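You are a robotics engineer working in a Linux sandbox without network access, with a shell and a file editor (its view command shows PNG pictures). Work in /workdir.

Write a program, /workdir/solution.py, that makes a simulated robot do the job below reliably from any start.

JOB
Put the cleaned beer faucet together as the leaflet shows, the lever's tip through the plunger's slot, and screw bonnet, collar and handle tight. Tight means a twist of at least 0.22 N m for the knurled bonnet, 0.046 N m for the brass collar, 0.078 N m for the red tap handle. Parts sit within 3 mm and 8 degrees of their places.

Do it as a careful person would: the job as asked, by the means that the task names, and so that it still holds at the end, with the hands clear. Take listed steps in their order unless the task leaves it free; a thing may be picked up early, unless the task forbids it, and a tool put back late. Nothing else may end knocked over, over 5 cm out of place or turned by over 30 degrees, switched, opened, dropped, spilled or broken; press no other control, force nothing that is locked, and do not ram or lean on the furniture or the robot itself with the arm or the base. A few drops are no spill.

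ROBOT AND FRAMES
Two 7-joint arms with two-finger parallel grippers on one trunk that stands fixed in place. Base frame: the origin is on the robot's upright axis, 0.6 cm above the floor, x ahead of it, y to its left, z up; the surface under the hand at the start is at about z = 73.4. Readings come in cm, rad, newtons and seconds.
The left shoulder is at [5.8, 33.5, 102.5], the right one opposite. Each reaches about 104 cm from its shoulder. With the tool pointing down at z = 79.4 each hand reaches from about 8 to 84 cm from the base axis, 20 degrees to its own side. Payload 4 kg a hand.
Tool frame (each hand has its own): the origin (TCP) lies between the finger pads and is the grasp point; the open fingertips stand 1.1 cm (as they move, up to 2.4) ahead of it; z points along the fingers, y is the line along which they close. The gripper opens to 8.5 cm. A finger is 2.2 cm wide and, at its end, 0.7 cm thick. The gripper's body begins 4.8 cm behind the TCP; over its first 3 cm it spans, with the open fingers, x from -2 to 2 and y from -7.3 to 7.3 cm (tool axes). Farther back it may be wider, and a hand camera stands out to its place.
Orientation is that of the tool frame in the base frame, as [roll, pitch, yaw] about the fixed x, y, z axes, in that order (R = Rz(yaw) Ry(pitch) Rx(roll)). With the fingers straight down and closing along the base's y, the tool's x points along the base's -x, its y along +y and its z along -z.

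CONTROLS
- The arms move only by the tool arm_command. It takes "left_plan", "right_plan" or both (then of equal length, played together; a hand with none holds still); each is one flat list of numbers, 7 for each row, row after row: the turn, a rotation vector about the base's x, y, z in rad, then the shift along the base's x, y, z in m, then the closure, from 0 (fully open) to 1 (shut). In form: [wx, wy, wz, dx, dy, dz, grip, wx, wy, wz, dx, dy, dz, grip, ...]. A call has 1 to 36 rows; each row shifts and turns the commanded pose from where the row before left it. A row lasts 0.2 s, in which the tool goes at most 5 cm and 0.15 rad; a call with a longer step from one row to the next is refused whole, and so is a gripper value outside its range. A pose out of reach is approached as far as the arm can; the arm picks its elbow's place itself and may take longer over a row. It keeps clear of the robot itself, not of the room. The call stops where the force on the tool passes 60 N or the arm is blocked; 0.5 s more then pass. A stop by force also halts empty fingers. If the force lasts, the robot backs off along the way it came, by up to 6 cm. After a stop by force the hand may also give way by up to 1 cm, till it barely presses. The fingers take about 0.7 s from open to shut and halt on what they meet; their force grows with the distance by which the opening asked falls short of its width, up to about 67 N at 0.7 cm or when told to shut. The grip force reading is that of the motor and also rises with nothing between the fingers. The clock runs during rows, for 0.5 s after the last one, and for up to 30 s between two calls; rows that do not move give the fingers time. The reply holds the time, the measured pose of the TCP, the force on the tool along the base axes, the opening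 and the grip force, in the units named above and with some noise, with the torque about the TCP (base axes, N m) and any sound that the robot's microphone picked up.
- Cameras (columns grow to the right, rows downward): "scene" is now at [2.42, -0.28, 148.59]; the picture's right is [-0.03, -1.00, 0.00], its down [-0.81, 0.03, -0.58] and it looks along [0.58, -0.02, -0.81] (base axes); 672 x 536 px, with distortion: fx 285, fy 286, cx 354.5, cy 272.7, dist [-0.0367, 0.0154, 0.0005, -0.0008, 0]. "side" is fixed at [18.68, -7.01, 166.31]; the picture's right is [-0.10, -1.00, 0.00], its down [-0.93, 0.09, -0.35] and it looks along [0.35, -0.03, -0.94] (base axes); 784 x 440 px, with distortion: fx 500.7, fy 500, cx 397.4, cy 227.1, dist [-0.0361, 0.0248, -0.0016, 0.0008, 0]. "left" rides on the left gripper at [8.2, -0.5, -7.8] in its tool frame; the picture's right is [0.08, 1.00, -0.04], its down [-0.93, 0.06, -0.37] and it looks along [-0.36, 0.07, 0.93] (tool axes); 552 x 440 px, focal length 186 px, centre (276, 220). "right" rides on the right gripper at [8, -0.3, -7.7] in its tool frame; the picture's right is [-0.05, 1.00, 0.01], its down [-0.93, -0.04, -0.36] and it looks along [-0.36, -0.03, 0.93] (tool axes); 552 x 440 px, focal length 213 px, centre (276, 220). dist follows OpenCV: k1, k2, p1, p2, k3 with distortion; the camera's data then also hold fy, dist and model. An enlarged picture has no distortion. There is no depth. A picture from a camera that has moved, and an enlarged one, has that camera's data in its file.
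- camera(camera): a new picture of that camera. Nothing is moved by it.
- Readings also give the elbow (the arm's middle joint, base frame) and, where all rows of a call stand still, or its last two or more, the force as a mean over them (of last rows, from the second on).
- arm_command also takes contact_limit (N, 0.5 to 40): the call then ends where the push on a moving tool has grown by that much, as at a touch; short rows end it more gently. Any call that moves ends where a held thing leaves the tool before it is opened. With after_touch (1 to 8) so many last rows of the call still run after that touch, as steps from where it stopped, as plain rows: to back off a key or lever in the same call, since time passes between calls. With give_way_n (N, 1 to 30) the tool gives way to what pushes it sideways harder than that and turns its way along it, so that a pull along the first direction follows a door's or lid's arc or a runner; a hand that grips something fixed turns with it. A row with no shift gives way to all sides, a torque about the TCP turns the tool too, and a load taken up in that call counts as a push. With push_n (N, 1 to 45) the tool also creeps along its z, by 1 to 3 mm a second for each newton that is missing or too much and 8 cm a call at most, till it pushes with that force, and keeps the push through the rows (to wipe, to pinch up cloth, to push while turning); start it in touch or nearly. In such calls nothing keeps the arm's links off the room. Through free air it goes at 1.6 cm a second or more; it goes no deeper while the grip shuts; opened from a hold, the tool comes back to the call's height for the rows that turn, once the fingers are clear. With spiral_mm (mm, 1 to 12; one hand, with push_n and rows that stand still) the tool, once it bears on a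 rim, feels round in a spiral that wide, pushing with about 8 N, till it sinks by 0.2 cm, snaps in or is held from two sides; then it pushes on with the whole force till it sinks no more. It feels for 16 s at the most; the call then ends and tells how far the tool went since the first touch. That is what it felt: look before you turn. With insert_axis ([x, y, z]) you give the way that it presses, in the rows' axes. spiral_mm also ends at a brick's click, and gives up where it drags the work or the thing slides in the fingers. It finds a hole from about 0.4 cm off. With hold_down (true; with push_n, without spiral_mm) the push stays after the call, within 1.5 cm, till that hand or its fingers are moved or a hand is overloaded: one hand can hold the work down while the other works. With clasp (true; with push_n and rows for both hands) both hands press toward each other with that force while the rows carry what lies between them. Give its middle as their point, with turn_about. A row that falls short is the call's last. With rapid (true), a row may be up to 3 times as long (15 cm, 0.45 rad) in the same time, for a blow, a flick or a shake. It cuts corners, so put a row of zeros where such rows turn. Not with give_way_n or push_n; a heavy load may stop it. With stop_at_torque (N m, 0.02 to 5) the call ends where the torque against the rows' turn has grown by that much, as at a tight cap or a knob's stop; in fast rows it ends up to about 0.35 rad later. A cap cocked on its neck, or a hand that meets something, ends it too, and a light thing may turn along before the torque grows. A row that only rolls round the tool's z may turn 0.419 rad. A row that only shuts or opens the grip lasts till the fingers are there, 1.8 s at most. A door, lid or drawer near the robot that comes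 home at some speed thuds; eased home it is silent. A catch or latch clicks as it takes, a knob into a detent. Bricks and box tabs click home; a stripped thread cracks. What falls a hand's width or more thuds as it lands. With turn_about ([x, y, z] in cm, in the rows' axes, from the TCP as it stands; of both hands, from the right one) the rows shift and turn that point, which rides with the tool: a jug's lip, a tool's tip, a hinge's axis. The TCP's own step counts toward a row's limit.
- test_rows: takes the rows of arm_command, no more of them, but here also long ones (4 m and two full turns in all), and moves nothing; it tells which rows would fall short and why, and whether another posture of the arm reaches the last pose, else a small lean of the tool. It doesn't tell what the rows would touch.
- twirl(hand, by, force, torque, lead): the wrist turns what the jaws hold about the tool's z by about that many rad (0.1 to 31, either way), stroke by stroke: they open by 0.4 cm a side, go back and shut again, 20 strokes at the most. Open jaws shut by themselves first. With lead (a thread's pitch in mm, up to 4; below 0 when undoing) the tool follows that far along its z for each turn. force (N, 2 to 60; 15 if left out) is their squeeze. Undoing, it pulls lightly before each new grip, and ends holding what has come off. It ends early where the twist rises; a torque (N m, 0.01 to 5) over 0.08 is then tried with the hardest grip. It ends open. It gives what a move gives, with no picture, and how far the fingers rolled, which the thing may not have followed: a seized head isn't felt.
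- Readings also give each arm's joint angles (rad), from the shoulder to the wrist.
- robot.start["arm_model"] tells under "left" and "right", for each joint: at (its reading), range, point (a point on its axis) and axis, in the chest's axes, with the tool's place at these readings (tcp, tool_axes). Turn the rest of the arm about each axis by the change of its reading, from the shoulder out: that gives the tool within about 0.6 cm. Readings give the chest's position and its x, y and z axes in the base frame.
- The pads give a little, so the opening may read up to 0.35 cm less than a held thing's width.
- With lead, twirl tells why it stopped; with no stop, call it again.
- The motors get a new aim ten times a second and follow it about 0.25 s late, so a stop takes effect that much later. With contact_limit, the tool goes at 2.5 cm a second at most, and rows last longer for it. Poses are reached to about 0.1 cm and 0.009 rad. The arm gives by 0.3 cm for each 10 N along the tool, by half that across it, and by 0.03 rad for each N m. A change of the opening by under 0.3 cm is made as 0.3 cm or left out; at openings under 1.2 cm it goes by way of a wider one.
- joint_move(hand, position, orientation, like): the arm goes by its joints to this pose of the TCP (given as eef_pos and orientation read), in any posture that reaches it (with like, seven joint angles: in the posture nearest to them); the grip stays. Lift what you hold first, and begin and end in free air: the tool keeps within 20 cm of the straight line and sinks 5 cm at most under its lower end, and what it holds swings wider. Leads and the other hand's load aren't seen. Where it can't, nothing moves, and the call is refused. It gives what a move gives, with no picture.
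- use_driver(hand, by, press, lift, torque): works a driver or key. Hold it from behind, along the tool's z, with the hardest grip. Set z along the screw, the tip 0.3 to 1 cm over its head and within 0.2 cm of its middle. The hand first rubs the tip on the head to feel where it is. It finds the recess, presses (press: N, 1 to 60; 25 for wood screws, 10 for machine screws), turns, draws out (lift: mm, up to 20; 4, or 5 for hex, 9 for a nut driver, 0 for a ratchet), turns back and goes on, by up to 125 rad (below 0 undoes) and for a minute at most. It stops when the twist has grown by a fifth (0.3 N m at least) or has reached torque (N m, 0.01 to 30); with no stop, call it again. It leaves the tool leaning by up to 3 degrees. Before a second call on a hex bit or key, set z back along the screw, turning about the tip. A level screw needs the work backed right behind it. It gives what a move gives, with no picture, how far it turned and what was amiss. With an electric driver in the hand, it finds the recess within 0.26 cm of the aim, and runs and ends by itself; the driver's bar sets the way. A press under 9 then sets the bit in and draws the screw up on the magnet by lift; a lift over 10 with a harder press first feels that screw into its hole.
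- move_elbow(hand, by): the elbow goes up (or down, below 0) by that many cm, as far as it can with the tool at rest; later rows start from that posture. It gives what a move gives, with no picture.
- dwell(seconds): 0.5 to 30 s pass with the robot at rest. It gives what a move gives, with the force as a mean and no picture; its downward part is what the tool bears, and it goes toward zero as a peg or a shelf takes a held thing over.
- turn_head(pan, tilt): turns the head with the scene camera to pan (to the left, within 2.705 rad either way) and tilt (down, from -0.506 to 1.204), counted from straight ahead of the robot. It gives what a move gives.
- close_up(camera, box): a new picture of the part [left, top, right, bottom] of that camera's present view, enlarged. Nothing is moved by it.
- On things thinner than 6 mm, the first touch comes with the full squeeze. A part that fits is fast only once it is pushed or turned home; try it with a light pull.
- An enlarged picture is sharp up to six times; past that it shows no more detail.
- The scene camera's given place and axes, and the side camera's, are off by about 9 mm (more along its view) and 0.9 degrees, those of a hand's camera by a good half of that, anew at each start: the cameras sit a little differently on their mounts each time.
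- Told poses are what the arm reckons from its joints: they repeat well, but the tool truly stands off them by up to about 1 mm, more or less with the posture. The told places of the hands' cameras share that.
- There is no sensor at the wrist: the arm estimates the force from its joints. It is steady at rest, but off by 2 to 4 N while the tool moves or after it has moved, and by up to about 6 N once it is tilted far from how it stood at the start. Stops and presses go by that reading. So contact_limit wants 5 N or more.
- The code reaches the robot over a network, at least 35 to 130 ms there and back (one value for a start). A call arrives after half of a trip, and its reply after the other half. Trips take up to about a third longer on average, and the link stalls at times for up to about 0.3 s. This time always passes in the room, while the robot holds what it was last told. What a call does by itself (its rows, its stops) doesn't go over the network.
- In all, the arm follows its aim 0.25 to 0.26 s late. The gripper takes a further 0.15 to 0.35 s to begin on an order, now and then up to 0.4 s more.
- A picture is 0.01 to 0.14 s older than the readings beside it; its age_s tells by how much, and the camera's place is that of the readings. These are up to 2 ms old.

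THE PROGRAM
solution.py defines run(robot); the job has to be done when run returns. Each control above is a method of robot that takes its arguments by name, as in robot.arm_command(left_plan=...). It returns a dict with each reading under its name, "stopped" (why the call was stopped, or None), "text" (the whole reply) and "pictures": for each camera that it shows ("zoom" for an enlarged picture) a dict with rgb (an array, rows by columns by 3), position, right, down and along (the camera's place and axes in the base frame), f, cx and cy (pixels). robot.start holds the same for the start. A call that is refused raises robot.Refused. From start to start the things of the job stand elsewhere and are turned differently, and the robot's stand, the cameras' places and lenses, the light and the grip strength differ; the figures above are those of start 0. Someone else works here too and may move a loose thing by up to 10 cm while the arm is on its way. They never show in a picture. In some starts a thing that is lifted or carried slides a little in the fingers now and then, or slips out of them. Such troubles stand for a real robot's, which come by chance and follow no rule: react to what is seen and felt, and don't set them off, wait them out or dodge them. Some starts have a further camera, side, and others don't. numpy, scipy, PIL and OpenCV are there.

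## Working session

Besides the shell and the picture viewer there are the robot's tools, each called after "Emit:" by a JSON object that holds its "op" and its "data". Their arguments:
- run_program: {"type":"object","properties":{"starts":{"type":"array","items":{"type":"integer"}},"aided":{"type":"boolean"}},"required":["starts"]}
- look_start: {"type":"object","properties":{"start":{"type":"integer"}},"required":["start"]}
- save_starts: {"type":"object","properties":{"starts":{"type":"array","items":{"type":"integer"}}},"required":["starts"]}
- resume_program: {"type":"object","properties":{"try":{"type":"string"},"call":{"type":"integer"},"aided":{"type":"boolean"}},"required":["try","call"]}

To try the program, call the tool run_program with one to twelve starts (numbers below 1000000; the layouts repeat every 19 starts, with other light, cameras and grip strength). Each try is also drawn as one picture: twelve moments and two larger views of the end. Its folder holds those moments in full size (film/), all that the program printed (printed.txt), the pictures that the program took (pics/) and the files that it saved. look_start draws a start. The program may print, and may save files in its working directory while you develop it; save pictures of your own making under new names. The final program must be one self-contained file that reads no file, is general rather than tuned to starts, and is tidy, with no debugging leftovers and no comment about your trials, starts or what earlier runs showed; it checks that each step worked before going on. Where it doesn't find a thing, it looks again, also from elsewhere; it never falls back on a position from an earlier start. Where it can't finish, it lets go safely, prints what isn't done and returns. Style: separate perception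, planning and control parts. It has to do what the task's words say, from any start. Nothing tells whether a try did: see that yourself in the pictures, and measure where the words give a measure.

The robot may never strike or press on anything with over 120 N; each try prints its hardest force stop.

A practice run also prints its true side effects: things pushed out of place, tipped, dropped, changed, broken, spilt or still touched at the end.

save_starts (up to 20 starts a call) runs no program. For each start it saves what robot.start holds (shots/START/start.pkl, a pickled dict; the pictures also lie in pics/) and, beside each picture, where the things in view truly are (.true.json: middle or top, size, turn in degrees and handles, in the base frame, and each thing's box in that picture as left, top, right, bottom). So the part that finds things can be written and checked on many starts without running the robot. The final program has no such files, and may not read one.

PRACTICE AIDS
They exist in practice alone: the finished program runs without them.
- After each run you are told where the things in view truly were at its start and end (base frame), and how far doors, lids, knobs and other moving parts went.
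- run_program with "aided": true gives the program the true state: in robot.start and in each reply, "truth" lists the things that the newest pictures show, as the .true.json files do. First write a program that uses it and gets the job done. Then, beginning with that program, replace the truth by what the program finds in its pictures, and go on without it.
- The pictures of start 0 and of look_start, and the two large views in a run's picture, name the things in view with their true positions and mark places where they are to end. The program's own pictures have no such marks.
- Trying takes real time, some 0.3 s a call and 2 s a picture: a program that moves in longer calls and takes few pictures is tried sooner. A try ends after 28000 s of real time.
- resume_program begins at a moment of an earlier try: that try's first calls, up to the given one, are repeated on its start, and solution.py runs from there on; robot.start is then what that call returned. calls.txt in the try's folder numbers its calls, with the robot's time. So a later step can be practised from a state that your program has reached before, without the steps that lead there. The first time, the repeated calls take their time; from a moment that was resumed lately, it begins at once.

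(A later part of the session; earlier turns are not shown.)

```bash
cd /workdir && cat src/a_head.py src/c_kit.py src/g_bench.py
```

```text
"""Assemble the beer faucet: plunger, lever, two washers, bonnet, collar, handle.

Lengths are in cm and angles in rad, in the robot's base frame unless said otherwise.
"""
import copy
import re
from dataclasses import dataclass
from functools import cached_property, lru_cache

import cv2
import numpy as np
from scipy import ndimage
from scipy.spatial import ConvexHull
from scipy.spatial.transform import Rotation

X, Y, Z = np.eye(3)
DOWN = np.diag([-1.0, 1.0, -1.0])


class Setback(Exception):
    """A step did not work out; it may be tried again."""


def unit(v):
    v = np.asarray(v, float)
    return v / np.maximum(np.linalg.norm(v, axis=-1, keepdims=True), 1e-12)


def turn(vector):
    return Rotation.from_rotvec(vector).as_matrix()


def turn_vector(matrix):
    return Rotation.from_matrix(matrix).as_rotvec()


def turn_between(a, b):
    """The least turn that takes direction a into direction b."""
    return turn(unit(np.cross(a, b)) * angle_between(a, b))


def angle_between(a, b):
    return float(np.arctan2(np.linalg.norm(np.cross(a, b)), np.dot(a, b)))


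def heading(v):
    return float(np.arctan2(v[1], v[0]))


def wrapped(angle, period=2 * np.pi):
    return (angle + period / 2) % period - period / 2


def level(v):
    return np.asarray(v, float) * [1, 1, 0]


def length(v):
    return float(np.linalg.norm(v))


def pointing_down(yaw):
    return turn(Z * yaw) @ DOWN


def yaws(count):
    return [turn(Z * yaw) for yaw in np.arange(count) * 2 * np.pi / count]


# The kit as drawn; each kit is some percent larger or smaller, which is measured.
# A part has its origin at the foot, the end that goes on first, and z along its axis.
# The faucet has its origin where bore and neck cross, and x along the bore to the rear.

ALONG_X, UPSIDE_DOWN = turn(Y * np.pi / 2), turn(Y * np.pi)
FAUCET_HEIGHT, PLATE_TOP, NECK_TOP, REAR_FACE = 7.79, -7.15, 2.21, 3.09
BALL_MIDDLE, STEM_TOP = 1.84, 5.87
BOARD_TOP, SOCKET_FLOOR, PEG_SHOULDER = 0.8, 1.0, 1.8
SOCKET, HANDLE_PEG = (5.43, 2.78, BOARD_TOP), (-5.43, 2.78, BOARD_TOP)
WASHER_PEGS = (5.43, -2.78, BOARD_TOP), (0, -2.78, BOARD_TOP)
NOSE_ON_REST = (-2.19, 0, 2.46)
SHANK_RADIUS, SLOT_WIDTH, SLOT_START, SLOT_END = 0.592, 0.58, 1.13, 2.05


def ring(inner, outer, height):
    return [Turned([(inner, 0), (outer, 0), (outer, height), (inner, height)])]


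def stud(radius, height, origin):
    return Turned([(0, 0), (radius, 0), (radius, height), (0, height)], origin)


def looks_black(red, green, blue):
    return (np.maximum(red, blue) < 1.45 * np.minimum(red, blue)) & (green < 0.8)


def looks_blue(red, green, blue):
    return blue > 1.3 * red


def looks_red(red, green, blue):
    return red > 1.7 * green


def looks_brass(red, green, blue):
    return (green > 1.2 * blue) & (red < 1.7 * green)


def looks_steel(red, green, blue):
    return np.maximum(red, blue) < 1.8 * np.minimum(red, blue)


@dataclass(frozen=True, eq=False)
class Part:
    name: str
    solids: list
    looks: callable         # tells which colours can be this part's
    width: float            # between the pads
    hold: float             # from the foot to the point that the pads close on
    depth: float            # how far the fingertips reach past that point
    seat: float             # where, on its way into the faucet, the foot comes to rest
    mouth: float = STEM_TOP  # where the foot first meets the faucet
    leeway: float = 0.25    # how far short of its seat it may stay
    tight: float = None     # where the foot is once screwed down
    torque: float = 0.0     # N m, well above what counts as tight
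    keyed: bool = False     # fits only two ways round its axis
    squeeze: float = 0.5    # how far the jaws are told to close past its width
    stand_off: float = 2.2  # how far before the faucet it waits while the hand looks
    stand: str = "board"    # where it is left to dry
    holders: tuple = ()     # the places for its foot on that stand

    @property
    def height(self):
        return self.solids[0].profile[:, 1].max()

    @property
    def axes(self):
        """How it is turned against the faucet, and against its holder."""
        return ALONG_X if self is PLUNGER else np.eye(3)


PLUNGER = Part("valve plunger", [
    Turned([(0, 0), (0.415, 0), (0.592, 0.16), (0.592, 2.792), (0.393, 2.839), (0.393, 3.693),
            (0.592, 3.775), (0.592, 4.395), (0.407, 4.6), (0.842, 4.6), (0.941, 4.707),
            (0.941, 5.319), (0.69, 5.319), (0.69, 6.07), (0.51, 6.3), (0, 6.3)])],
    looks_brass, width=1.88, hold=5.9, depth=1.0, seat=-1.62, mouth=REAR_FACE, keyed=True,
    squeeze=0.8, stand_off=1.0, stand="rest", holders=(NOSE_ON_REST,))
LEVER = Part("ball lever", [
    Turned([(0, 1.73), (0.626, 1.73), (0.684, 1.86), (0.704, 1.94), (0.704, 2.75), (0.684, 2.83),
            (0.626, 2.94), (0.442, 2.94), (0.442, 4.2), (0.412, 4.21), (0.439, 4.35), (0.439, 6.12),
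            (0.41, 6.26), (0.349, 6.38), (0, 6.38)]),
    block((-0.37, 0.37), (-0.2, 0.2), (0, 1.8), drawn=False)],
    looks_steel, width=0.88, hold=5.2, depth=1.4, seat=-0.51, mouth=NECK_TOP, keyed=True,
    holders=((*SOCKET[:2], SOCKET_FLOOR),))
ON_PEGS = tuple((x, y, PEG_SHOULDER) for x, y, _ in WASHER_PEGS)
BLACK_WASHER = Part("black ball washer", ring(0.58, 0.941, 0.5), looks_black,
                    width=1.88, hold=0.25, depth=0.7, seat=2.39, leeway=0.4, holders=ON_PEGS)
BLUE_WASHER = Part("blue friction washer", ring(0.58, 0.941, 0.3), looks_blue,
                   width=1.88, hold=0.15, depth=0.65, seat=2.89, leeway=0.4, holders=ON_PEGS)
BONNET = Part("knurled bonnet", [
    Turned([(1.15, 0), (1.487, 0), (1.487, 1.91), (1.196, 2.245), (0.605, 2.245), (0.555, 2.175),
            (0.555, 1.9), (1.15, 1.9)])],
    looks_steel, width=2.96, hold=1.25, depth=0.9, seat=1.7, leeway=0.35, tight=1.35, torque=0.45)
COLLAR = Part("brass collar", [
    Turned([(0.552, 0), (0.944, 0), (0.944, 1), (0.552, 1), (0.485, 0.92), (0.485, 0.08)])],
    looks_brass, width=1.88, hold=0.6, depth=0.42, seat=4.48, leeway=0.35, tight=3.87, torque=0.18)
HANDLE = Part("red tap handle", [
    Turned([(0, 0), (0.882, 0), (0.882, 1.218), (0.823, 1.218), (1.237, 6.9), (1.217, 7.3),
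            (1.12, 7.57), (0.96, 7.785), (0.74, 7.94), (0.45, 8.03), (0, 8.05)])],
    looks_red, width=2.46, hold=6.9, depth=1.9, seat=5.42, leeway=0.28, tight=4.87, torque=0.21)
PARTS = PLUNGER, LEVER, BLACK_WASHER, BLUE_WASHER, BONNET, COLLAR, HANDLE
WASHERS = BLACK_WASHER, BLUE_WASHER

FAUCET = [
    block((-5.42, 5.42), (-3.41, 3.41), (-FAUCET_HEIGHT, PLATE_TOP)),
    block((1.01, 1.97), (-0.91, 0.91), (PLATE_TOP, -1)),
    *(stud(0.31, 0.22, (x, y, PLATE_TOP)) for x in (-4.55, 4.55) for y in (-2.565, 2.565)),
    Turned([(0, -2.965), (0.7, -2.965), (1.103, -2.47), (1.103, 1.113), (1.342, 1.113),
            (1.342, 1.911), (1.103, 1.911), (1.103, 1.99), (1.303, 2.1), (1.303, REAR_FACE),
            (0.8, REAR_FACE), (0.66, 2.94), (0.66, -2), (0, -2)], axes=ALONG_X),
    Turned([(0.735, 0.9), (1.05, 0.9), (1.05, 2.15), (1.02, NECK_TOP), (0.827, NECK_TOP),
            (0.735, 2.11)]),
    Turned([(0, 0), (0.6, 0), (0.82, 3.4), (0, 3.4)], (-3.55, 0, -3.9), turn(0.36 * Y), drawn=False)]
STEM = [Turned(LEVER.solids[0].profile, Z * (LEVER.seat - BALL_MIDDLE))]
BOARD = [block((-8.39, 8.39), (-5.44, 5.44), (0, BOARD_TOP)),
         Turned([(0.7, 0), (0.985, 0), (0.985, 2.0), (0.7, 2.0)], SOCKET),
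         stud(0.37, 1.0, HANDLE_PEG),
         *(Turned([(0, 0), (0.65, 0), (0.65, 1), (0.37, 1), (0.37, 1.7), (0, 1.7)], peg)
           for peg in WASHER_PEGS)]
LOADED_BOARD = BOARD + [stud(0.941, 0.4, (x, y, PEG_SHOULDER)) for x, y, _ in WASHER_PEGS]
REST = [block((-3.18, 3.18), (-2.17, 2.17), (0, 0.62)),
        *(block((x - 0.25, x + 0.25), (-1.08, 1.08), (0.62, 2.33)) for x in (-1.59, 1.83))]
LOADED_REST = REST + [Turned(PLUNGER.solids[0].profile, NOSE_ON_REST, ALONG_X)]
LEAFLET = [Hull([(x, y + back, z) for x in (-21.3, 21.3) for y, z in ((0, 0), (13.6, 26.8))
                 for back in (0, 0.3)])]


def fingertip_reach(opening):
    """How far the fingertips stand ahead of the TCP; the fingers swing on links."""
    return 2.4 - 5.715 + np.sqrt(5.715 ** 2 - ((opening - 1.182) / 2) ** 2)


@lru_cache(maxsize=64)
def pads(opening):
    """The two finger pads, in the tool's frame."""
    corner = np.linspace(0, np.pi / 2, 7)
    rim = [(1.1, -3.742), *zip(0.604 + 0.496 * np.cos(corner), 0.496 * (np.sin(corner) - 1))]
    return [Hull([(sx * x, sy * (opening / 2 + y), fingertip_reach(opening) + z)
                  for x, z in rim for sx in (-1, 1) for y in (-0.005, 0.653)]) for sy in (-1, 1)]


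@lru_cache(maxsize=64)
def gripper(opening):
    """The hand as coarse solids in the tool's frame; the first four are the fingers."""
    inner, tip = opening / 2, fingertip_reach(opening)
    sections = ((1.1, [(inner, tip), (inner + 0.66, tip), (inner, tip - 3.8), (inner + 0.66, tip - 3.8)]),
                (0.8, [(inner + 0.5, tip - 0.55), (inner + 1.0, tip - 0.55), (inner + 1.4, tip - 1.3),
                       (inner + 0.5, tip - 4), (inner + 1.45, tip - 4)]),
                (1.4, [(inner + 0.2, tip - 3.8), (inner + 1.5, tip - 3.3), (inner + 3.1, tip - 4.6),
                       (6.2 + 0.13 * opening, -6.2), (6.2 + 0.13 * opening, -9), (1, -9)]),
                (2.0, [(inner + 0.2, tip - 3.9), (inner + 1.4, tip - 3.9), (0.7, -8), (2.2, -8)]))
    links = [Hull([(x, side * y, z) for y, z in section for x in (-half, half)])
             for half, section in sections for side in (-1, 1)]
    return links + [block((-3.1, 3.1), (-4.3, 4.3), (-14, -6.3)), block((-4.6, 4.6), (-4.6, 4.6), (-36, -14))]


HAND_CAMERA = block((3, 9.6), (-1.8, 1.8), (-11, -6.8))


# ======================================================================================
# Perception: the things on the table
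# ======================================================================================

def best_of(bodies):
    return max(filter(None, bodies), key=lambda body: body.support, default=None)


def spot(solids, views, height, scale=1.0, growth=0.0, cell=0.55, turns=yaws(40), reach=(24, 32, 0)):
    """The best placing of a thing that stands at a known height anywhere in the views."""
    found = []
    for view in views:
        middle = view.on_level(view.size / 2, height)
        guesses = [Body(solids, middle, axes, scale) for axes in turns]
        found += search(guesses, [view], cell, reach, Z * np.pi / 20, growth)
    return best_of(found)


def measure_faucet(rough, views):
    """Place and size of the faucet, from hand pictures taken some way apart."""
    guesses = [rough.moved(growth=more) for more in (-0.03, 0, 0.03)]
    found = search(guesses, views, 0.25, (4, 4, 2.5), 0.05 * Z, 0.012, count=2)[0]
    return fit(found, views, 0.3, 0.02 * Z, 0.02)


def changes(earlier, later, height):
    """The places at which two sets of the same views differ, the plainest first."""
    found, places = [], []
    for before, after in zip(earlier, later):
        difference = after.tone - before.tone * np.median(after.tone / before.tone, axis=(0, 1))
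        difference = cv2.GaussianBlur(difference, (0, 0), 1.5) - cv2.GaussianBlur(difference, (0, 0), 12)
        energy = cv2.GaussianBlur((difference ** 2).sum(axis=2), (0, 0), 5)
        peaks = (energy == ndimage.maximum_filter(energy, 21)) & (energy > 6 * np.median(energy))
        found += zip(energy[peaks], after.on_level(np.argwhere(peaks)[:, ::-1], height))
    for _, place in sorted(found, key=lambda change: -change[0]):
        if all(length(place - other) > 4 for other in places):
            places.append(place)
    return places


def lying(part):
    """The axes of a part that lies on its side, and the height of its foot."""
    profile = part.solids[0].profile
    sides = ConvexHull(np.vstack([profile, profile * [-1, 1]])).equations
    out, up, offset = max(sides[sides[:, 0] > 0.9], key=lambda side: side[1] * part.height / 2 + side[2])
    return turn(Y * np.arctan2(out, -up)), -offset


def postures(part):
    """The ways in which a part can rest on flat ground: for each, its turns and the foot's height."""
    axes, height = lying(part)
    if part is not PLUNGER:
        yield [np.eye(3)], 0
    if part not in WASHERS:
        yield [spin @ axes for spin in yaws(24)], height
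    if part is BONNET:
        yield [UPSIDE_DOWN], part.height


class Bench:
    """What is known of the things on the table."""

    FOUND, SURE = 0.37, 0.55  # shares of an outline that have to lie on edges

    def __init__(self, faucet):
        self.faucet, self.scale = faucet, faucet.scale
        self.table = faucet.at(-Z * FAUCET_HEIGHT)[2]
        self.stands = {}     # the board, the plunger's rest and the leaflet
        self.parts = {}      # where each part was last, unless it is in a hand
        self.fitted = set()  # the parts that were seen in their seats

    def goal(self, part, along, spin=np.eye(3)):
        """A part on its way into the faucet."""
        axes = self.faucet.axes @ part.axes @ spin
        return Body(part.solids, self.faucet.position + axes[:, 2] * along * self.scale, axes, self.scale)

    def along(self, part, body):
        return self.goal(part, 0).local(body.position)[2]

    def engages(self, part, body):
        """Whether the part, placed so, is in the faucet or on its stem."""
        foot = self.goal(part, 0).local(body.position)
        return length(foot[:2]) < 0.7 and part.seat - 1.2 < foot[2] < part.mouth - 0.1

    def bodies(self, but=None):
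        return [self.faucet, *(body for key, body in {**self.stands, **self.parts}.items() if key != but)]

    def ceiling(self):
        """A height that clears the faucet and all its parts."""
        return max(body.skin[:, 2].max() for body in self.bodies(but="leaflet")) + 1.5

    def ground(self, points):
        """The height of the table, or of the plate that lies on it, at each of the points."""
        heights = np.full(np.shape(points)[:-1], self.table)
        for stand in filter(None, (self.faucet, self.stands.get("rest"), self.stands.get("board"))):
            corner = stand.solids[0].corners.max(axis=0)
            heights = np.where((abs(stand.local(points)) < corner)[..., :2].all(axis=-1),
                               stand.at(corner)[2], heights)
        return heights

    # ---- stands

    def find_stands(self, views, wide_view):
        board = spot(LOADED_BOARD, views, self.table, self.scale, cell=0.7)
        rest = spot(LOADED_REST, views, self.table, self.scale, cell=0.4)
        if rest.support < self.SURE:
            rest = best_of([rest, spot(REST, views, self.table, self.scale, cell=0.4)])
        facing = [axes for axes in yaws(40) if axes[0, 1] > 0.7]
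        leaflet = spot(LEAFLET, [wide_view], self.table, 1.0, 0.04, 1.6, facing, (36, 48, 0))
        for name, solids, body in (("board", BOARD, board), ("rest", REST, rest), ("leaflet", LEAFLET, leaflet)):
            show(name, body)  # DEV
            if body.support > self.FOUND:
                self.stands[name] = Body(solids, body.position, body.axes, body.scale)

    def follow_board(self, view):
        """Fit the board anew; tells whether it is still about where it was."""
        board = search([self.stands["board"]], [view], 0.25, (1.2, 1.2, 0), 0.05 * Z, count=1,
                       screens=self.bodies(but="board"))[0]
        show("board", board)  # DEV
        if board.support > self.FOUND:
            self.stands["board"] = board
        return board.support > self.FOUND

    def follow_faucet(self, views):
        """Fit the faucet anew, so that the errors of this arm's posture drop out."""
        faucet = fit(self.faucet, views, 0.2, 0.01 * Z, screens=self.bodies()[1:], spreads=WIDE)
        show("faucet", faucet)  # DEV
        if faucet.support > self.FOUND:
            for part in self.fitted:
                self.parts[part] = self.parts[part].seen_from(self.faucet).riding(faucet)
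            self.faucet = faucet

    # ---- loose parts

    def _likeliest(self, part, candidates, view):
        """The candidate that best has both the part's outline and its colour, if any does."""
        others = self.bodies(but=part)
        for body in candidates:
            colours = view.colours(body, others)
            likeness = np.mean(part.looks(*colours.T)) if len(colours) else 0
            body.detail = body.support, likeness, np.median(colours, axis=0) if len(colours) else 0  # DEV
            body.support *= min(1, likeness / 0.4)
        for body in sorted(candidates, key=lambda body: -body.support)[:2]: show(part.name, body)  # DEV
        return best_of(body for body in candidates if body.support > self.FOUND)

    def _around(self, part, guess, view, reach):
        upright = abs(guess.axis[2]) > 0.9
        return search([guess], [view], 0.16, (reach, reach, 0), Z * (0 if upright else 0.25), count=3,
                      screens=self.bodies(but=part))

    def track(self, part, view, reach):
        """The part, if it is within `reach` of where it was and rests in much the same way."""
        found = self._around(part, self.parts[part], view, reach)
        propped = fit(found[0], [view], 0.3, 0.1 * (X + Y), screens=self.bodies(but=part), spreads=WIDE)
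        propped.support -= 0.08
        return self._likeliest(part, [*found, propped], view)

    def find(self, part, view, near, reach):
        """The part, if it rests in any way within `reach` of the given point."""
        at_home, loose, stand, others = [], [], self.stands.get(part.stand), self.bodies(but=part)
        for holder in part.holders if stand else ():
            for spin in yaws(2 if part is PLUNGER else 1):
                guess = Body(part.solids, stand.at(spin @ holder), stand.axes @ spin @ part.axes, self.scale)
                if view.shows(view.project(guess.middle)):
                    at_home += self._around(part, guess, view, 0.4)
        for turns, height in postures(part):
            foot = level(near) + Z * (self.ground(near) + height * self.scale)
            guesses = [Body(part.solids, foot - level(axes @ part.solids[0].middle) * self.scale, axes, self.scale)
                       for axes in turns]
            loose += search(guesses, [view], 0.2, (reach, reach, 0), Z * (len(turns) > 1) * np.pi / 12,
                            count=6, screens=others, ground=self.ground)
        found = [body for body in loose if all(other.contains(body.skin + 0.1 * Z).mean() < 0.05 for other in others)]
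        taken = [body.middle for other, body in self.parts.items() if other is not part]
        found = [body for body in found + at_home if all(length(body.middle - middle) > 1 for middle in taken)]
        weigh_anew(found, view, others)
        for body in at_home:
            body.support *= 1.2
        return self._likeliest(part, found, view)

    def follow_parts(self, wanted, view):
        """Check on a part and its neighbours, any of which may have been moved."""
        near, board = self.parts[wanted].middle, self.stands.get("board")
        if board and length(level(board.position - near)) < 9 and not self.follow_board(view):
            raise Setback("the board isn't where it was")
        for part, last in self.parts.items():
            if part not in self.fitted and length(level(last.middle - near)) < 7:
                found = self.track(part, view, 1.2)
                if not found or found.support < self.SURE:
                    found = best_of([found, self.find(part, view, last.middle, 11)])
                if not found and part is wanted:
                    raise Setback(f"the {part.name} isn't where it was")
                self.parts[part] = found or last

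    def pinpoint(self, part, view):
        """Place the part from a close picture."""
        found = self.track(part, view, 0.8)
        if not found:
            raise Setback(f"the {part.name} isn't where it was")
        if part is PLUNGER and not self.engages(part, found):
            found = slot_turned(found, view, 0.25)
        self.parts[part] = found

    # ---- parts on the faucet

    def stem_top(self, views):
        """The top of the lever, which may lean in the neck."""
        upright = Body(STEM, self.faucet.at(Z * BALL_MIDDLE), self.faucet.axes, self.scale)
        screens = self.bodies(but=LEVER)
        leaning = [upright.moved(spin=spin) for spin in grid(0.04, (0.2, 0.2, 0))]
        likeliest = max(leaning, key=lambda stem: sum(match(stem, np.zeros((1, 3)), view, 0.1) for view in views))
        stem, other = (fit(guess, views, 0.015, 0.03, screens=screens) for guess in (upright, likeliest))
        show("stem", stem); show("stem", other)  # DEV
        return (other if other.support > stem.support + 0.1 else stem).at(Z * (STEM_TOP - BALL_MIDDLE))

    def review(self, part, view):
        """Look for the part on the faucet; gives how far along its way in it sits, or None."""
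        self.follow_faucet([view])
        last, screens = self.parts[part], self.bodies(but=part)
        spin = turn(Z * heading(last.seen_from(self.goal(part, 0)).axes[:, 0]))
        alongs = np.arange((part.tight or part.seat) - 0.2, part.mouth, 0.05)
        origin = self.goal(part, part.seat, spin)
        scores = match(origin, np.outer(alongs - part.seat, origin.axis) * self.scale, view, 0.08)
        peaks = np.argsort(np.where(scores == ndimage.maximum_filter(scores, 7), -scores, 1))[:3]
        guesses = [self.goal(part, along, spin) for along in (*alongs[peaks], part.seat, part.tight or part.seat)]
        body = self._likeliest(part, [fit(guess, [view], 0.04, 0.02, screens=screens) for guess in guesses], view)
        self.fitted.discard(part)
        if not body:
            return None
        self.parts[part], along = body, self.along(part, body)
        if along < part.seat + part.leeway:
            self.fitted.add(part)
        return along


def in_hand(part, held, view):
    """How the part lies in the fingers now; it may have slid or swung between the pads."""
    view = view.from_tool()
    pivot = held.at(Z * part.hold)
    swung = [Body(held.solids, pivot + turn(Y * angle) @ (held.position - pivot),
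                  turn(Y * angle) @ held.axes, held.scale) for angle in np.linspace(-0.6, 0.6, 13)]
    slid = search(swung, [view], 0.1, (1.2, 0, 1.8), 0.1 * Y, count=2)
    nudged = slide([held], [view], 0.04, (0.25, 0, 0.25), None)
    same, *others = (fit(body, [view], (0.06, 0.04, 0.06), (0.01, 0.02, 0.01), spreads=WIDE)
                     for body in (held, *nudged, *slid))
    other = best_of(others)
    show("held was", held); show("held same", same); show("held other", other)  # DEV
    found = other if other.support > same.support + 0.06 else same
    return slot_turned(found, view, 0.08) if part is PLUNGER else found


def slot_turned(plunger, view, least):
    """The plunger, rolled to where its slot breaks the shank's even sheen, if that is over `least`."""
    def tones(start, end):
        points = [[(SHANK_RADIUS * np.cos(angle), SHANK_RADIUS * np.sin(angle), z) for angle in angles]
                  for z in np.linspace(start, end, 12)]
        return view.sample(view.tone, view.project(plunger.at(points)))

    angles = heading(plunger.local(view.eye)) + np.linspace(-1.25, 1.25, 72)
    within = tones(SLOT_START + 0.1, SLOT_END - 0.1)
    beside = tones(SLOT_START - 0.4, SLOT_START - 0.1), tones(SLOT_END + 0.1, SLOT_END + 0.4)
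    oddness = np.minimum(*(np.linalg.norm(within - side.mean(axis=0), axis=2) for side in beside))
    oddness = np.log(oddness.mean(axis=0) + 4 * view.grain)
    rolls = np.radians(np.arange(-90, 90, 2))
    gaps = abs(SHANK_RADIUS * np.sin(angles - rolls[:, None])) < SLOT_WIDTH / 2
    likeness = np.corrcoef(oddness, gaps)[0, 1:]
    roll = rolls[likeness.argmax()]
    note("roll", np.degrees(roll), likeness.max())  # DEV
    return plunger.moved(spin=plunger.axis * roll) if abs(roll) > least else plunger
```

```bash
cd /workdir && cat src/b_solids.py src/d_view.py src/e_fit.py src/f_search.py; cat dev/ed.py dev/lg.sh
```

```text
# ======================================================================================
# Shapes
# ======================================================================================

CREASE = np.cos(np.radians(19))


class Turned:
    """A solid of revolution about z; the profile (r, z) runs anticlockwise round its section."""

    CELL = 0.01

    def __init__(self, profile, origin=(0, 0, 0), axes=np.eye(3), drawn=True):
        self.profile = np.array(profile, float)
        self.origin, self.axes, self.drawn = np.array(origin, float), np.array(axes), drawn
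        self.sides = np.roll(self.profile, -1, axis=0) - self.profile
        self.normals = unit(self.sides[:, ::-1] * [1, -1])
        self.bottom, top = self.profile[:, 1].min(), self.profile[:, 1].max()
        self.middle = Z * (self.bottom + top) / 2
        self.radius = np.hypot(self.profile[:, 0].max(), (top - self.bottom) / 2)
        cells = np.round((self.profile - [0, self.bottom]) / self.CELL).astype(np.int32) + [0, 2]
        section = np.zeros(cells.max(axis=0)[::-1] + 3, np.uint8)
        cv2.fillPoly(section, [cells.astype(np.int32)], 1)
        self.section = cv2.erode(section, np.ones((3, 3), np.uint8), iterations=2) > 0

    @cached_property
    def skin(self):
        """Points all over the surface."""
        rings = [corner + share * side for corner, side in zip(self.profile, self.sides)
                 for share in np.linspace(0, 1, int(length(side) / 0.3) + 2, False)]
        return np.array([(r * np.cos(angle), r * np.sin(angle), z) for r, z in rings
                         for angle in np.linspace(0, 2 * np.pi, int(20 * r) + 1, False)])

    def contains(self, points):
        column = np.hypot(points[..., 0], points[..., 1]) / self.CELL + 0.5
        row = (points[..., 2] - self.bottom) / self.CELL + 2.5
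        rows, columns = self.section.shape
        return self.section[np.clip(row, 0, rows - 1).astype(int),
                            np.minimum(column, columns - 1).astype(int)]

    def edges(self, eye, spacing):
        """Points and tangents of the creases and contours that face the eye."""
        points, tangents = [np.zeros((0, 3))], [np.zeros((0, 3))]
        away, bearing = max(np.hypot(eye[0], eye[1]), 1e-6), heading(eye)
        for i, (r, z) in enumerate(self.profile):
            before, after, side = self.normals[i - 1], self.normals[i], self.sides[i]
            if r > 0:
                around = np.linspace(0, 2 * np.pi, int(2 * np.pi * r / spacing) + 6, False)
                sight = np.c_[away * np.cos(around - bearing) - r, np.full_like(around, eye[2] - z)]
                first, second = sight @ before > 0, sight @ after > 0
                around = around[first | second if before @ after < CREASE else first ^ second]
                cos, sin = np.cos(around), np.sin(around)
                points.append(np.c_[r * cos, r * sin, np.full_like(cos, z)])
                tangents.append(np.c_[-sin, cos, np.zeros_like(cos)])
            if abs(after[0]) > 0.05 and 2 * r + side[0] > 0:
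                cosine = (r + after[1] * (z - eye[2]) / after[0]) / away
                count = int(length(side) / spacing + 0.5)
                if abs(cosine) < 1 and count:
                    share = (np.arange(count)[:, None] + 0.5) / count
                    for angle in bearing + np.arccos(cosine) * np.array([-1, 1]):
                        out = np.array([np.cos(angle), np.sin(angle), 0])
                        run = out * side[0] + Z * side[1]
                        points.append(out * r + Z * z + share * run)
                        tangents.append(np.tile(unit(run), (count, 1)))
        return np.vstack(points), np.vstack(tangents)


class Hull:
    """The convex solid spanned by some corners."""

    def __init__(self, corners, drawn=True):
        self.corners, self.drawn = np.array(corners, float), drawn
        self.origin, self.axes = np.zeros(3), np.eye(3)
        self.middle = (self.corners.min(axis=0) + self.corners.max(axis=0)) / 2
        self.radius = np.linalg.norm(self.corners - self.middle, axis=1).max()
        hull = ConvexHull(self.corners)
        self.planes = np.unique(hull.equations.round(5), axis=0)
        self.faces, self.ridges = self.corners[hull.simplices], {}
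        for face, (corners, others) in enumerate(zip(hull.simplices, hull.neighbors)):
            for k, other in enumerate(others):
                first, second = hull.equations[face, :3], hull.equations[other, :3]
                if first @ second < 0.9999:
                    self.ridges[tuple(sorted(np.delete(corners, k)))] = first, second

    @cached_property
    def skin(self):
        """Points all over the surface."""
        count = int(np.clip(4 * self.radius, 3, 16))
        shares = np.array([(i, j, count - i - j) for i in range(count + 1) for j in range(count + 1 - i)])
        return np.unique((shares / count @ self.faces).reshape(-1, 3).round(4), axis=0)

    def gaps(self, points):
        """How far, at least, each point lies outside."""
        return (points @ self.planes[:, :3].T + self.planes[:, 3]).max(axis=-1)

    def contains(self, points):
        return self.gaps(points) < -0.012

    def edges(self, eye, spacing):
        """Points and tangents of the creases and contours that face the eye."""
        points, tangents = [np.zeros((0, 3))], [np.zeros((0, 3))]
        for ends in sorted(self.ridges):
            (start, end), (first, second) = self.corners[list(ends)], self.ridges[ends]
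            facing = int(first @ (eye - start) > 0) + int(second @ (eye - start) > 0)
            if facing == 1 or (facing == 2 and first @ second < CREASE):
                count = max(1, int(length(end - start) / spacing))
                points.append(start + (np.arange(count)[:, None] + 0.5) / count * (end - start))
                tangents.append(np.tile(unit(end - start), (count, 1)))
        return np.vstack(points), np.vstack(tangents)


def block(xs, ys, zs, drawn=True):
    return Hull([(x, y, z) for x in xs for y in ys for z in zs], drawn)


class Body:
    """A thing made of solids, with its place, its axes and its size relative to the drawing."""

    def __init__(self, solids, position, axes=np.eye(3), scale=1.0):
        self.solids, self.scale = solids, scale
        self.position, self.axes = np.array(position, float), np.array(axes, float)
        self.support = 0.0

    @property
    def axis(self):
        return self.axes[:, 2]

    @property
    def extent(self):
        return max(solid.radius for solid in self.solids)

    @property
    def middle(self):
        return self.at(self.solids[0].middle)

    @property
    def skins(self):
        return [self.at(solid.origin + solid.skin @ solid.axes.T) for solid in self.solids]

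    @property
    def skin(self):
        return np.vstack(self.skins)

    def at(self, local):
        return self.position + self.scale * np.asarray(local, float) @ self.axes.T

    def local(self, points):
        return (points - self.position) @ self.axes / self.scale

    def moved(self, shift=(0, 0, 0), spin=(0, 0, 0), growth=0.0):
        return Body(self.solids, self.position + shift, turn(spin) @ self.axes,
                    self.scale * (1 + growth))

    def seen_from(self, frame):
        """The same body, told in the frame of another."""
        return Body(self.solids, (self.position - frame.position) @ frame.axes,
                    frame.axes.T @ self.axes, self.scale)

    def riding(self, frame):
        """A body that was told in the frame of another, told in the base frame."""
        return Body(self.solids, frame.position + frame.axes @ self.position,
                    frame.axes @ self.axes, self.scale)

    def contains(self, points):
        points = self.local(points)
        return np.any([solid.contains((points - solid.origin) @ solid.axes) for solid in self.solids], axis=0)

    def hides(self, points, eye):
        """Which of the points the body hides from the eye."""
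        hidden = np.zeros(len(points), bool)
        points, eye = self.local(points), self.local(eye)
        for solid in self.solids:
            starts = (points - solid.origin) @ solid.axes
            rays = unit(eye - points) @ solid.axes
            nearest = ((solid.middle - starts) * rays).sum(axis=1)
            chord = solid.radius ** 2 - ((solid.middle - starts) ** 2).sum(axis=1) + nearest ** 2
            chord = np.sqrt(np.maximum(chord, 0))
            near, far = np.maximum(nearest - chord, 0.02), nearest + chord
            open_ = np.flatnonzero((far > near) & ~hidden)
            steps = near[open_, None] + (far - near)[open_, None] * np.linspace(0, 1, 36) ** 1.6
            probes = starts[open_, None] + steps[..., None] * rays[open_, None]
            hidden[open_] = solid.contains(probes).any(axis=1)
        return hidden

    def outline(self, eye, spacing, screens=()):
        """The edges seen from the eye, as points and tangents in the body's own frame."""
        points, tangents = [], []
        for solid in self.solids:
            if solid.drawn:
                p, t = solid.edges((self.local(eye) - solid.origin) @ solid.axes, spacing)
                points.append(solid.origin + p @ solid.axes.T)
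                tangents.append(t @ solid.axes.T)
        points, tangents = np.vstack(points), np.vstack(tangents)
        for body in (self, *screens):
            seen = ~body.hides(self.at(points), eye)
            points, tangents = points[seen], tangents[seen]
        return points, tangents


def pose(position, axes):
    return Body([], position, axes)


def angle_of(body, other):
    """By how much one body is turned against another."""
    return length(turn_vector(body.axes @ other.axes.T))


def much_the_same(body, other):
    return abs(body.skin - other.skin).max() < 0.7 and angle_of(body, other) < 0.2


# ======================================================================================
# Perception: pictures and outline fitting
# ======================================================================================

class Mount:
    """How a camera truly sits against its told pose: a shift and a turn in its own axes."""

    SPREAD = np.array([0.5, 0.5, 0.7, 0.01, 0.01, 0.01])

    def __init__(self, error=(0.0,) * 6):
        self.error = np.array(error)


class View:
    """One picture together with its camera."""

    def __init__(self, picture, mount):
        self.rgb, self.mount = np.asarray(picture["rgb"], np.uint8), mount
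        self.f, self.centre = picture["f"], np.array([picture["cx"], picture["cy"]]) - 0.5
        self.size = np.array(self.rgb.shape[1::-1])
        self.told_position = np.array(picture["position"], float)
        axes = np.column_stack([picture[name] for name in ("right", "down", "along")])
        self.told_axes = Rotation.from_matrix(axes).as_matrix()
        self.tone = cv2.GaussianBlur(np.sqrt(self.rgb.astype(np.float32) + 10), (0, 0), 0.8)
        steps = np.linalg.norm(self.tone[::3, 2::3] - self.tone[::3, :-2:3], axis=2) / 2
        self.grain = max(float(np.median(steps)), 0.02)
        self.hand, self.load, self.edge_maps = None, None, {}

    @property
    def screens(self):
        return [body for body in (self.hand, self.load) if body]

    def from_tool(self):
        """The same picture with everything told in the frame of the tool that carries the camera."""
        view = copy.copy(self)
        view.told_position = self.hand.local(self.told_position)
        view.told_axes = self.hand.axes.T @ self.told_axes
        view.hand = Body(self.hand.solids, np.zeros(3))
        return view

    def mounted(self, error):
        view = copy.copy(self)
        view.mount = Mount(error)
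        return view

    def pose(self, error=None):
        error = self.mount.error if error is None else error
        return self.told_position + self.told_axes @ error[:3], self.told_axes @ turn(error[3:])

    @property
    def eye(self):
        return self.pose()[0]

    def project(self, points, error=None):
        eye, axes = self.pose(error)
        seen = (points - eye) @ axes
        return self.centre + self.f * seen[..., :2] / np.maximum(seen[..., 2:], 1e-3)

    def ray(self, pixels):
        offsets = (np.asarray(pixels, float) - self.centre) / self.f
        return unit(np.insert(offsets, 2, 1.0, axis=-1) @ self.pose()[1].T)

    def on_level(self, pixels, height):
        rays, eye = self.ray(pixels), self.eye
        return eye + rays * (height - eye[2]) / rays[..., 2:]

    def shows(self, pixels, margin=3):
        return ((pixels > margin) & (pixels < self.size - 1 - margin)).all(axis=-1)

    def pixel_size(self, point):
        eye, axes = self.pose()
        return max((point - eye) @ axes[:, 2], 1.0) / self.f

    def sample(self, image, pixels):
        return cv2.remap(image, pixels.astype(np.float32), None, cv2.INTER_LINEAR,
                         borderMode=cv2.BORDER_REPLICATE)

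    def colours(self, body, screens):
        """The colours seen on a body, against the brightness of what lies round it."""
        points = body.skins[0]
        for screen in (body, *screens, *self.screens):
            points = points[~screen.hides(points, self.eye)]
        pixels = self.project(points)
        pixels = pixels[self.shows(pixels)]
        if len(pixels) < 4:
            return np.zeros((0, 3))
        around = self.sample(self.tone, (3 * pixels - 2 * pixels.mean(axis=0))[None])[0] ** 2
        return self.sample(self.tone, pixels[None])[0] ** 2 / np.percentile(around[:, 1], 70)


class Trace:
    """A body's outline laid over a view, with the picture's edge strength across each point."""

    def __init__(self, body, view, reach, screens=(), gap=5.0):
        self.spacing = gap * view.pixel_size(body.position)
        local, tangents = body.outline(view.eye, self.spacing, [*screens, *view.screens])
        pixels = view.project(body.at(local))
        along = view.project(body.at(local + 0.01 * tangents)) - pixels
        shortening = np.linalg.norm(along, axis=1) * view.pixel_size(body.position) / 0.01
        keep = view.shows(pixels) & (shortening > 0.2)
        self.local, self.pixels, along = local[keep], pixels[keep], unit(along[keep])
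        self.normals = along[:, ::-1] * [1, -1]
        self.offsets = np.arange(-reach, reach + 1.0)
        self.strength = np.zeros((len(self.local), len(self.offsets)))
        if len(self.local):
            across = np.arange(-reach - 1, reach + 2.0)[:, None] * self.normals[:, None]
            lines = [view.sample(view.tone, (self.pixels + k * along)[:, None] + across)
                     for k in (-2, -1, 0, 1, 2)]
            mean = np.mean(lines, axis=0)
            slope = np.linalg.norm(mean[:, 2:] - mean[:, :-2], axis=2) / 2
            stray = np.linalg.norm(lines[4] + lines[3] - lines[1] - lines[0], axis=2)[:, 1:-1] / 6
            self.strength = np.maximum(slope - stray, 0) / view.grain

    def travel(self, body, view):
        """How many pixels each point goes across its edge, were the body and view as given."""
        return ((view.project(body.at(self.local)) - self.pixels) * self.normals).sum(axis=1)

    def nearest_edges(self, spread):
        """For each point, the offset in pixels of the likeliest edge, and a weight for it."""
        s = self.strength
        peaks = (s[:, 1:-1] >= s[:, :-2]) & (s[:, 1:-1] > s[:, 2:]) & (s[:, 1:-1] > 1.5)
        trust = peaks * s[:, 1:-1] ** 2 / (s[:, 1:-1] ** 2 + 16)
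        rank = trust * s[:, 1:-1] ** 0.25 * np.exp(-0.5 * (self.offsets[1:-1] / spread) ** 2)
        rows, best = np.arange(len(s)), rank.argmax(axis=1)
        left, middle, right = (s[rows, best + k] for k in range(3))
        fraction = 0.5 * (right - left) / np.maximum(2 * middle - left - right, 1e-6)
        return self.offsets[best + 1] + np.clip(fraction, -0.5, 0.5), trust[rows, best]


NARROW = 6, 4, 2.5, 1.5, 1.5  # how many pixels off an edge may be, from round to round
WIDE = 10, *NARROW


def adjust(sightings, count, spreads, play, screens=()):
    """Lay outlines on the pictures' edges.

    `sightings(state)` lists (body, view, camera error) for a state of `count` numbers that
    are each expected to lie within about one of zero. Each view may be off by `play` cm.
    Gives the best state and the share of the outlines that then lies on edges.
    """
    first = sightings(np.zeros(count))
    state = np.zeros(count + 2 * len(first))

    def placed(state):
        slips = play * state[count:].reshape(-1, 2)
        return [(body.moved(view.told_axes[:, :2] @ slip), view.mounted(error))
                for (body, view, error), slip in zip(sightings(state[:count]), slips)]

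    for spread in spreads:
        traces = [Trace(body, view, int(2 * spread + 2), screens) for body, view in placed(state)]
        offsets, trust = np.hstack([trace.nearest_edges(spread) for trace in traces])
        if len(offsets) < 12:
            return state[:count], 0.0
        slopes = np.column_stack([
            np.concatenate([trace.travel(*pair) for trace, pair in zip(traces, placed(state + nudge))])
            for nudge in 1e-3 * np.eye(len(state))]) / 1e-3
        step = np.zeros(len(state))
        for width in spread * np.array([1, 0.7, 0.5, 0.4, 0.4, 0.4]):
            weights = 0.1 * trust / (1 + ((offsets - slopes @ step) / width) ** 2) ** 2
            weights *= min(1, 4 / spread ** 2)
            normal = slopes.T @ (slopes * weights[:, None]) + np.eye(len(state))
            step = np.linalg.solve(normal, slopes.T @ (weights * offsets) - state)
        state += step
    return state[:count], float(np.mean(trust * (abs(offsets - slopes @ step) < 1.3)))


def fit(body, views, shift=0.3, spin=0.0, growth=0.0, screens=(), spreads=NARROW, play=0.02):
    """The body moved onto its outline in the views, by about the given shift, spin and growth."""
    def moved(state):
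        return body.moved(state[:3] * shift, state[3:6] * spin, state[6] * growth)

    state, support = adjust(lambda state: [(moved(state), view, view.mount.error) for view in views],
                            7, spreads, play, screens)
    found = moved(state)
    found.support = support
    return found


def weigh_anew(candidates, view, known):
    """Count only those edges for a candidate that the known bodies neither hide nor account for."""
    free = np.ones(view.rgb.shape[:2], np.uint8)
    for body in known:
        radius = round(max(3, 0.12 / view.pixel_size(body.middle)))
        for pixel in Trace(body, view, 1, known, gap=radius).pixels.round().astype(int):
            cv2.circle(free, pixel.tolist(), radius, 0, -1)
    for body in candidates:
        trace = Trace(body, view, 5, known)
        offsets, trust = trace.nearest_edges(1.5)
        own = free[tuple(trace.pixels[:, ::-1].round().astype(int).T)] > 0
        whole = len(body.outline(view.eye, trace.spacing)[0])
        body.support = float(trust[own & (abs(offsets) < 1.5)].sum() / max(own.sum(), whole / 2))


def calibrate(mount, pad_views):
    """Find how a hand camera sits from its pictures of the pads, given as (opening, view)."""
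    def sightings(state):
        return [(Body([pad], Y * side * 0.02 * wider), view, mount.error + state[:6] * Mount.SPREAD)
                for (opening, view), wider in zip(pad_views, state[6:])
                for pad, side in zip(pads(opening), (-1, 1))]

    pad_views = [(opening, view.from_tool()) for opening, view in pad_views]
    for _, view in pad_views:
        view.hand = None
    offsets = grid(0.08, (1.6, 1.6, 2.0))
    scores = sum(match(Body(pads(opening), np.zeros(3)), offsets, view, 0.08) for opening, view in pad_views)
    mount.error[:3] -= offsets[scores.argmax()] @ pad_views[0][1].told_axes
    state, support = adjust(sightings, 6 + len(pad_views), (6, 4, 3, 2, 1.5, 1.5), 0.002)
    mount.error += state[:6] * Mount.SPREAD
    return support


def register(view, seen, known):
    """Correct a camera's mount so that a body it has seen lies where it is known to be."""
    def sightings(state):
        return [(known, view, view.mount.error + 1.6 * state * Mount.SPREAD)]

    eye, axes = view.pose()
    miss = known.position - eye - (seen.position - eye) * known.scale / seen.scale
    swing = 0.6 * np.cross(known.position - eye, miss) / length(known.position - eye) ** 2
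    view.mount.error += np.r_[(miss - np.cross(swing, known.position - eye)) @ axes, swing @ axes]
    state, _ = adjust(sightings, 6, NARROW, 0.002)
    view.mount.error += 1.6 * state * Mount.SPREAD


BEARINGS = 12


def edge_maps(view, shrink):
    """For each edge direction, a reduced picture of where such an edge is near."""
    if shrink not in view.edge_maps:
        if 0 not in view.edge_maps:
            slope = (cv2.Scharr(view.tone, -1, 1, 0) + 1j * cv2.Scharr(view.tone, -1, 0, 1)) / 32
            doubled = (slope ** 2).sum(axis=2)
            doubled /= abs(doubled) + max(16 * view.grain ** 2, 0.03)
            view.edge_maps[0] = [np.float32(np.maximum((doubled * np.exp(-2j * angle)).real, 0) ** 3)
                                 for angle in np.arange(BEARINGS) * np.pi / BEARINGS]
        near = cv2.getStructuringElement(cv2.MORPH_ELLIPSE, (2 * int(0.7 * shrink) + 1,) * 2)
        maps = np.array([cv2.resize(cv2.dilate(cv2.blur(edges, (3, 3)), near), None, fx=1 / shrink,
                                    fy=1 / shrink, interpolation=cv2.INTER_AREA)
                         for edges in view.edge_maps[0]])
        view.edge_maps[shrink] = np.pad(maps - 0.5 * maps.mean(axis=0), ((0, 0), (1, 1), (1, 1)))
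    return view.edge_maps[shrink]


def match(body, offsets, view, cell):
    """How well the body's outline lies on the view's edges, for each of the offsets."""
    points, tangents = body.outline(view.eye, body.extent / 14)
    shrink = max(1, round(cell / view.pixel_size(body.position)))
    maps = edge_maps(view, shrink)
    along = view.project(body.at(points + 0.01 * tangents)) - view.project(body.at(points))
    bearing = np.round(np.arctan2(-along[:, 0], along[:, 1]) * BEARINGS / np.pi).astype(int) % BEARINGS
    eye, axes = view.pose()
    x, y, z = (np.float32(offsets @ axis)[:, None] + np.float32((body.at(points) - eye) @ axis)
               for axis in axes.T)
    zoom, centre = np.float32(view.f / shrink) / np.maximum(z, 1), (view.centre + 0.5) / shrink + 1
    columns = np.clip(x * zoom + np.float32(centre[0]), 0, maps.shape[2] - 1).astype(np.int32)
    rows = np.clip(y * zoom + np.float32(centre[1]), 0, maps.shape[1] - 1).astype(np.int32)
    weights = np.linalg.norm(along, axis=1)
    return maps[bearing, rows, columns] @ np.float32(weights / max(weights.sum(), 1e-6))


def grid(cell, reach):
    """Offsets `cell` apart, up to `reach` either way along x, y and z."""
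    steps = [cell * np.arange(-round(r / cell), round(r / cell) + 1) for r in reach]
    return np.stack(np.meshgrid(*steps), axis=-1).reshape(-1, 3)


def best_distinct(bodies, count):
    kept = []
    for body in sorted(bodies, key=lambda body: -body.support):
        if len(kept) < count and not any(
                length(body.position - other.position) < body.extent / 4
                and length(body.axes - other.axes) < 0.6 for other in kept):
            kept.append(body)
    return kept


def slide(guesses, views, cell, reach, ground, peaks=1):
    """Each guess shifted, by up to `reach` and along the ground, to where it matches the views best."""
    found = []
    for guess in guesses:
        offsets = grid(cell, reach)
        if ground:
            offsets[:, 2] += ground(guess.middle + offsets) - ground(guess.middle)
        scores = np.mean([match(guess, offsets, view, cell) for view in views], axis=0)
        for _ in range(peaks):
            best = scores.argmax()
            if scores[best] > -1:
                found.append(guess.moved(offsets[best]))
                found[-1].support = float(scores[best])
                scores[np.linalg.norm(offsets - offsets[best], axis=1) < guess.extent / 2] = -1
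    return found


def search(guesses, views, cell, reach, spin=(0, 0, 0), growth=0.0, count=4, screens=(), ground=None):
    """The best few placings of the guesses, from coarse to fine, each fitted to its outline.

    `spin` is the turn from one guess to the next, and `growth` how far their size may be off.
    """
    free, spin = np.sign(reach), np.array(spin, float)
    beam = best_distinct(slide(guesses, views, cell, reach, ground, max(3, 5 * count // len(guesses))), 5 * count)
    variants = [body.moved(spin=spin * share, growth=more) for body in beam
                for share in ((-1 / 3, 0, 1 / 3) if spin.any() else (0,)) for more in {-growth, 0, growth}]
    beam = best_distinct(slide(variants, views, cell / 2.5, 1.6 * cell * free, ground), count)
    first = max(cell / 2.5 / views[0].pixel_size(beam[0].position), 2)
    spreads = np.geomspace(first, 1.5, 4)
    return best_distinct([fit(body, views, cell * free, spin / 2, growth / 2, screens, spreads)
                          for body in beam], count)


def sub(f,a,b):
    s=open('/workdir/src/'+f).read(); assert s.count(a)==1,(f,a,s.count(a)); open('/workdir/src/'+f,'w').write(s.replace(a,b))
def between(f,a,b,new):
    s=open('/workdir/src/'+f).read(); i=s.index(a); j=s.index(b,i+1) if b else len(s); open('/workdir/src/'+f,'w').write(s[:i]+new+s[j:])
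#!/bin/bash
# lg.sh RUN from to [keep-part-regex] [width]
f=/workdir/runs/$1/log.txt
if [[ $2 =~ ^[0-9]+$ ]]; then sed -n "$2,$3p" $f; else sed -n "/$2/,/$3/p" $f; fi | grep -v "  view \| n2 d\[[-0. 1-9]*\] *p" | awk -v k="${4:-.}" '!/FIT/ || $0~k' | sed -E 's/; the commanded pose.*//; s/J\[[^]]*\]//; s/ +/ /g; s/\[ /[/g; s/ \]/]/g; s/\{.contact_limit.: ([0-9]+)\}/cl\1/; s/\] s[0-9.]+ sup/] sup/; s/valve //; s/ball lever/lever/; s/(ball|friction) washer//; s/knurled //; s/brass //; s/red tap //; s/the force on the tool changed.*/CONTACT/; s/ x \[[^]]*\]//; s/(\.[0-9][0-9])[0-9]+/\1/g; s/(sup[0-9.]+ [0-9.]+ [0-9.]+) \[[^]]*\]/\1/' | cut -c1-${5:-170}
```

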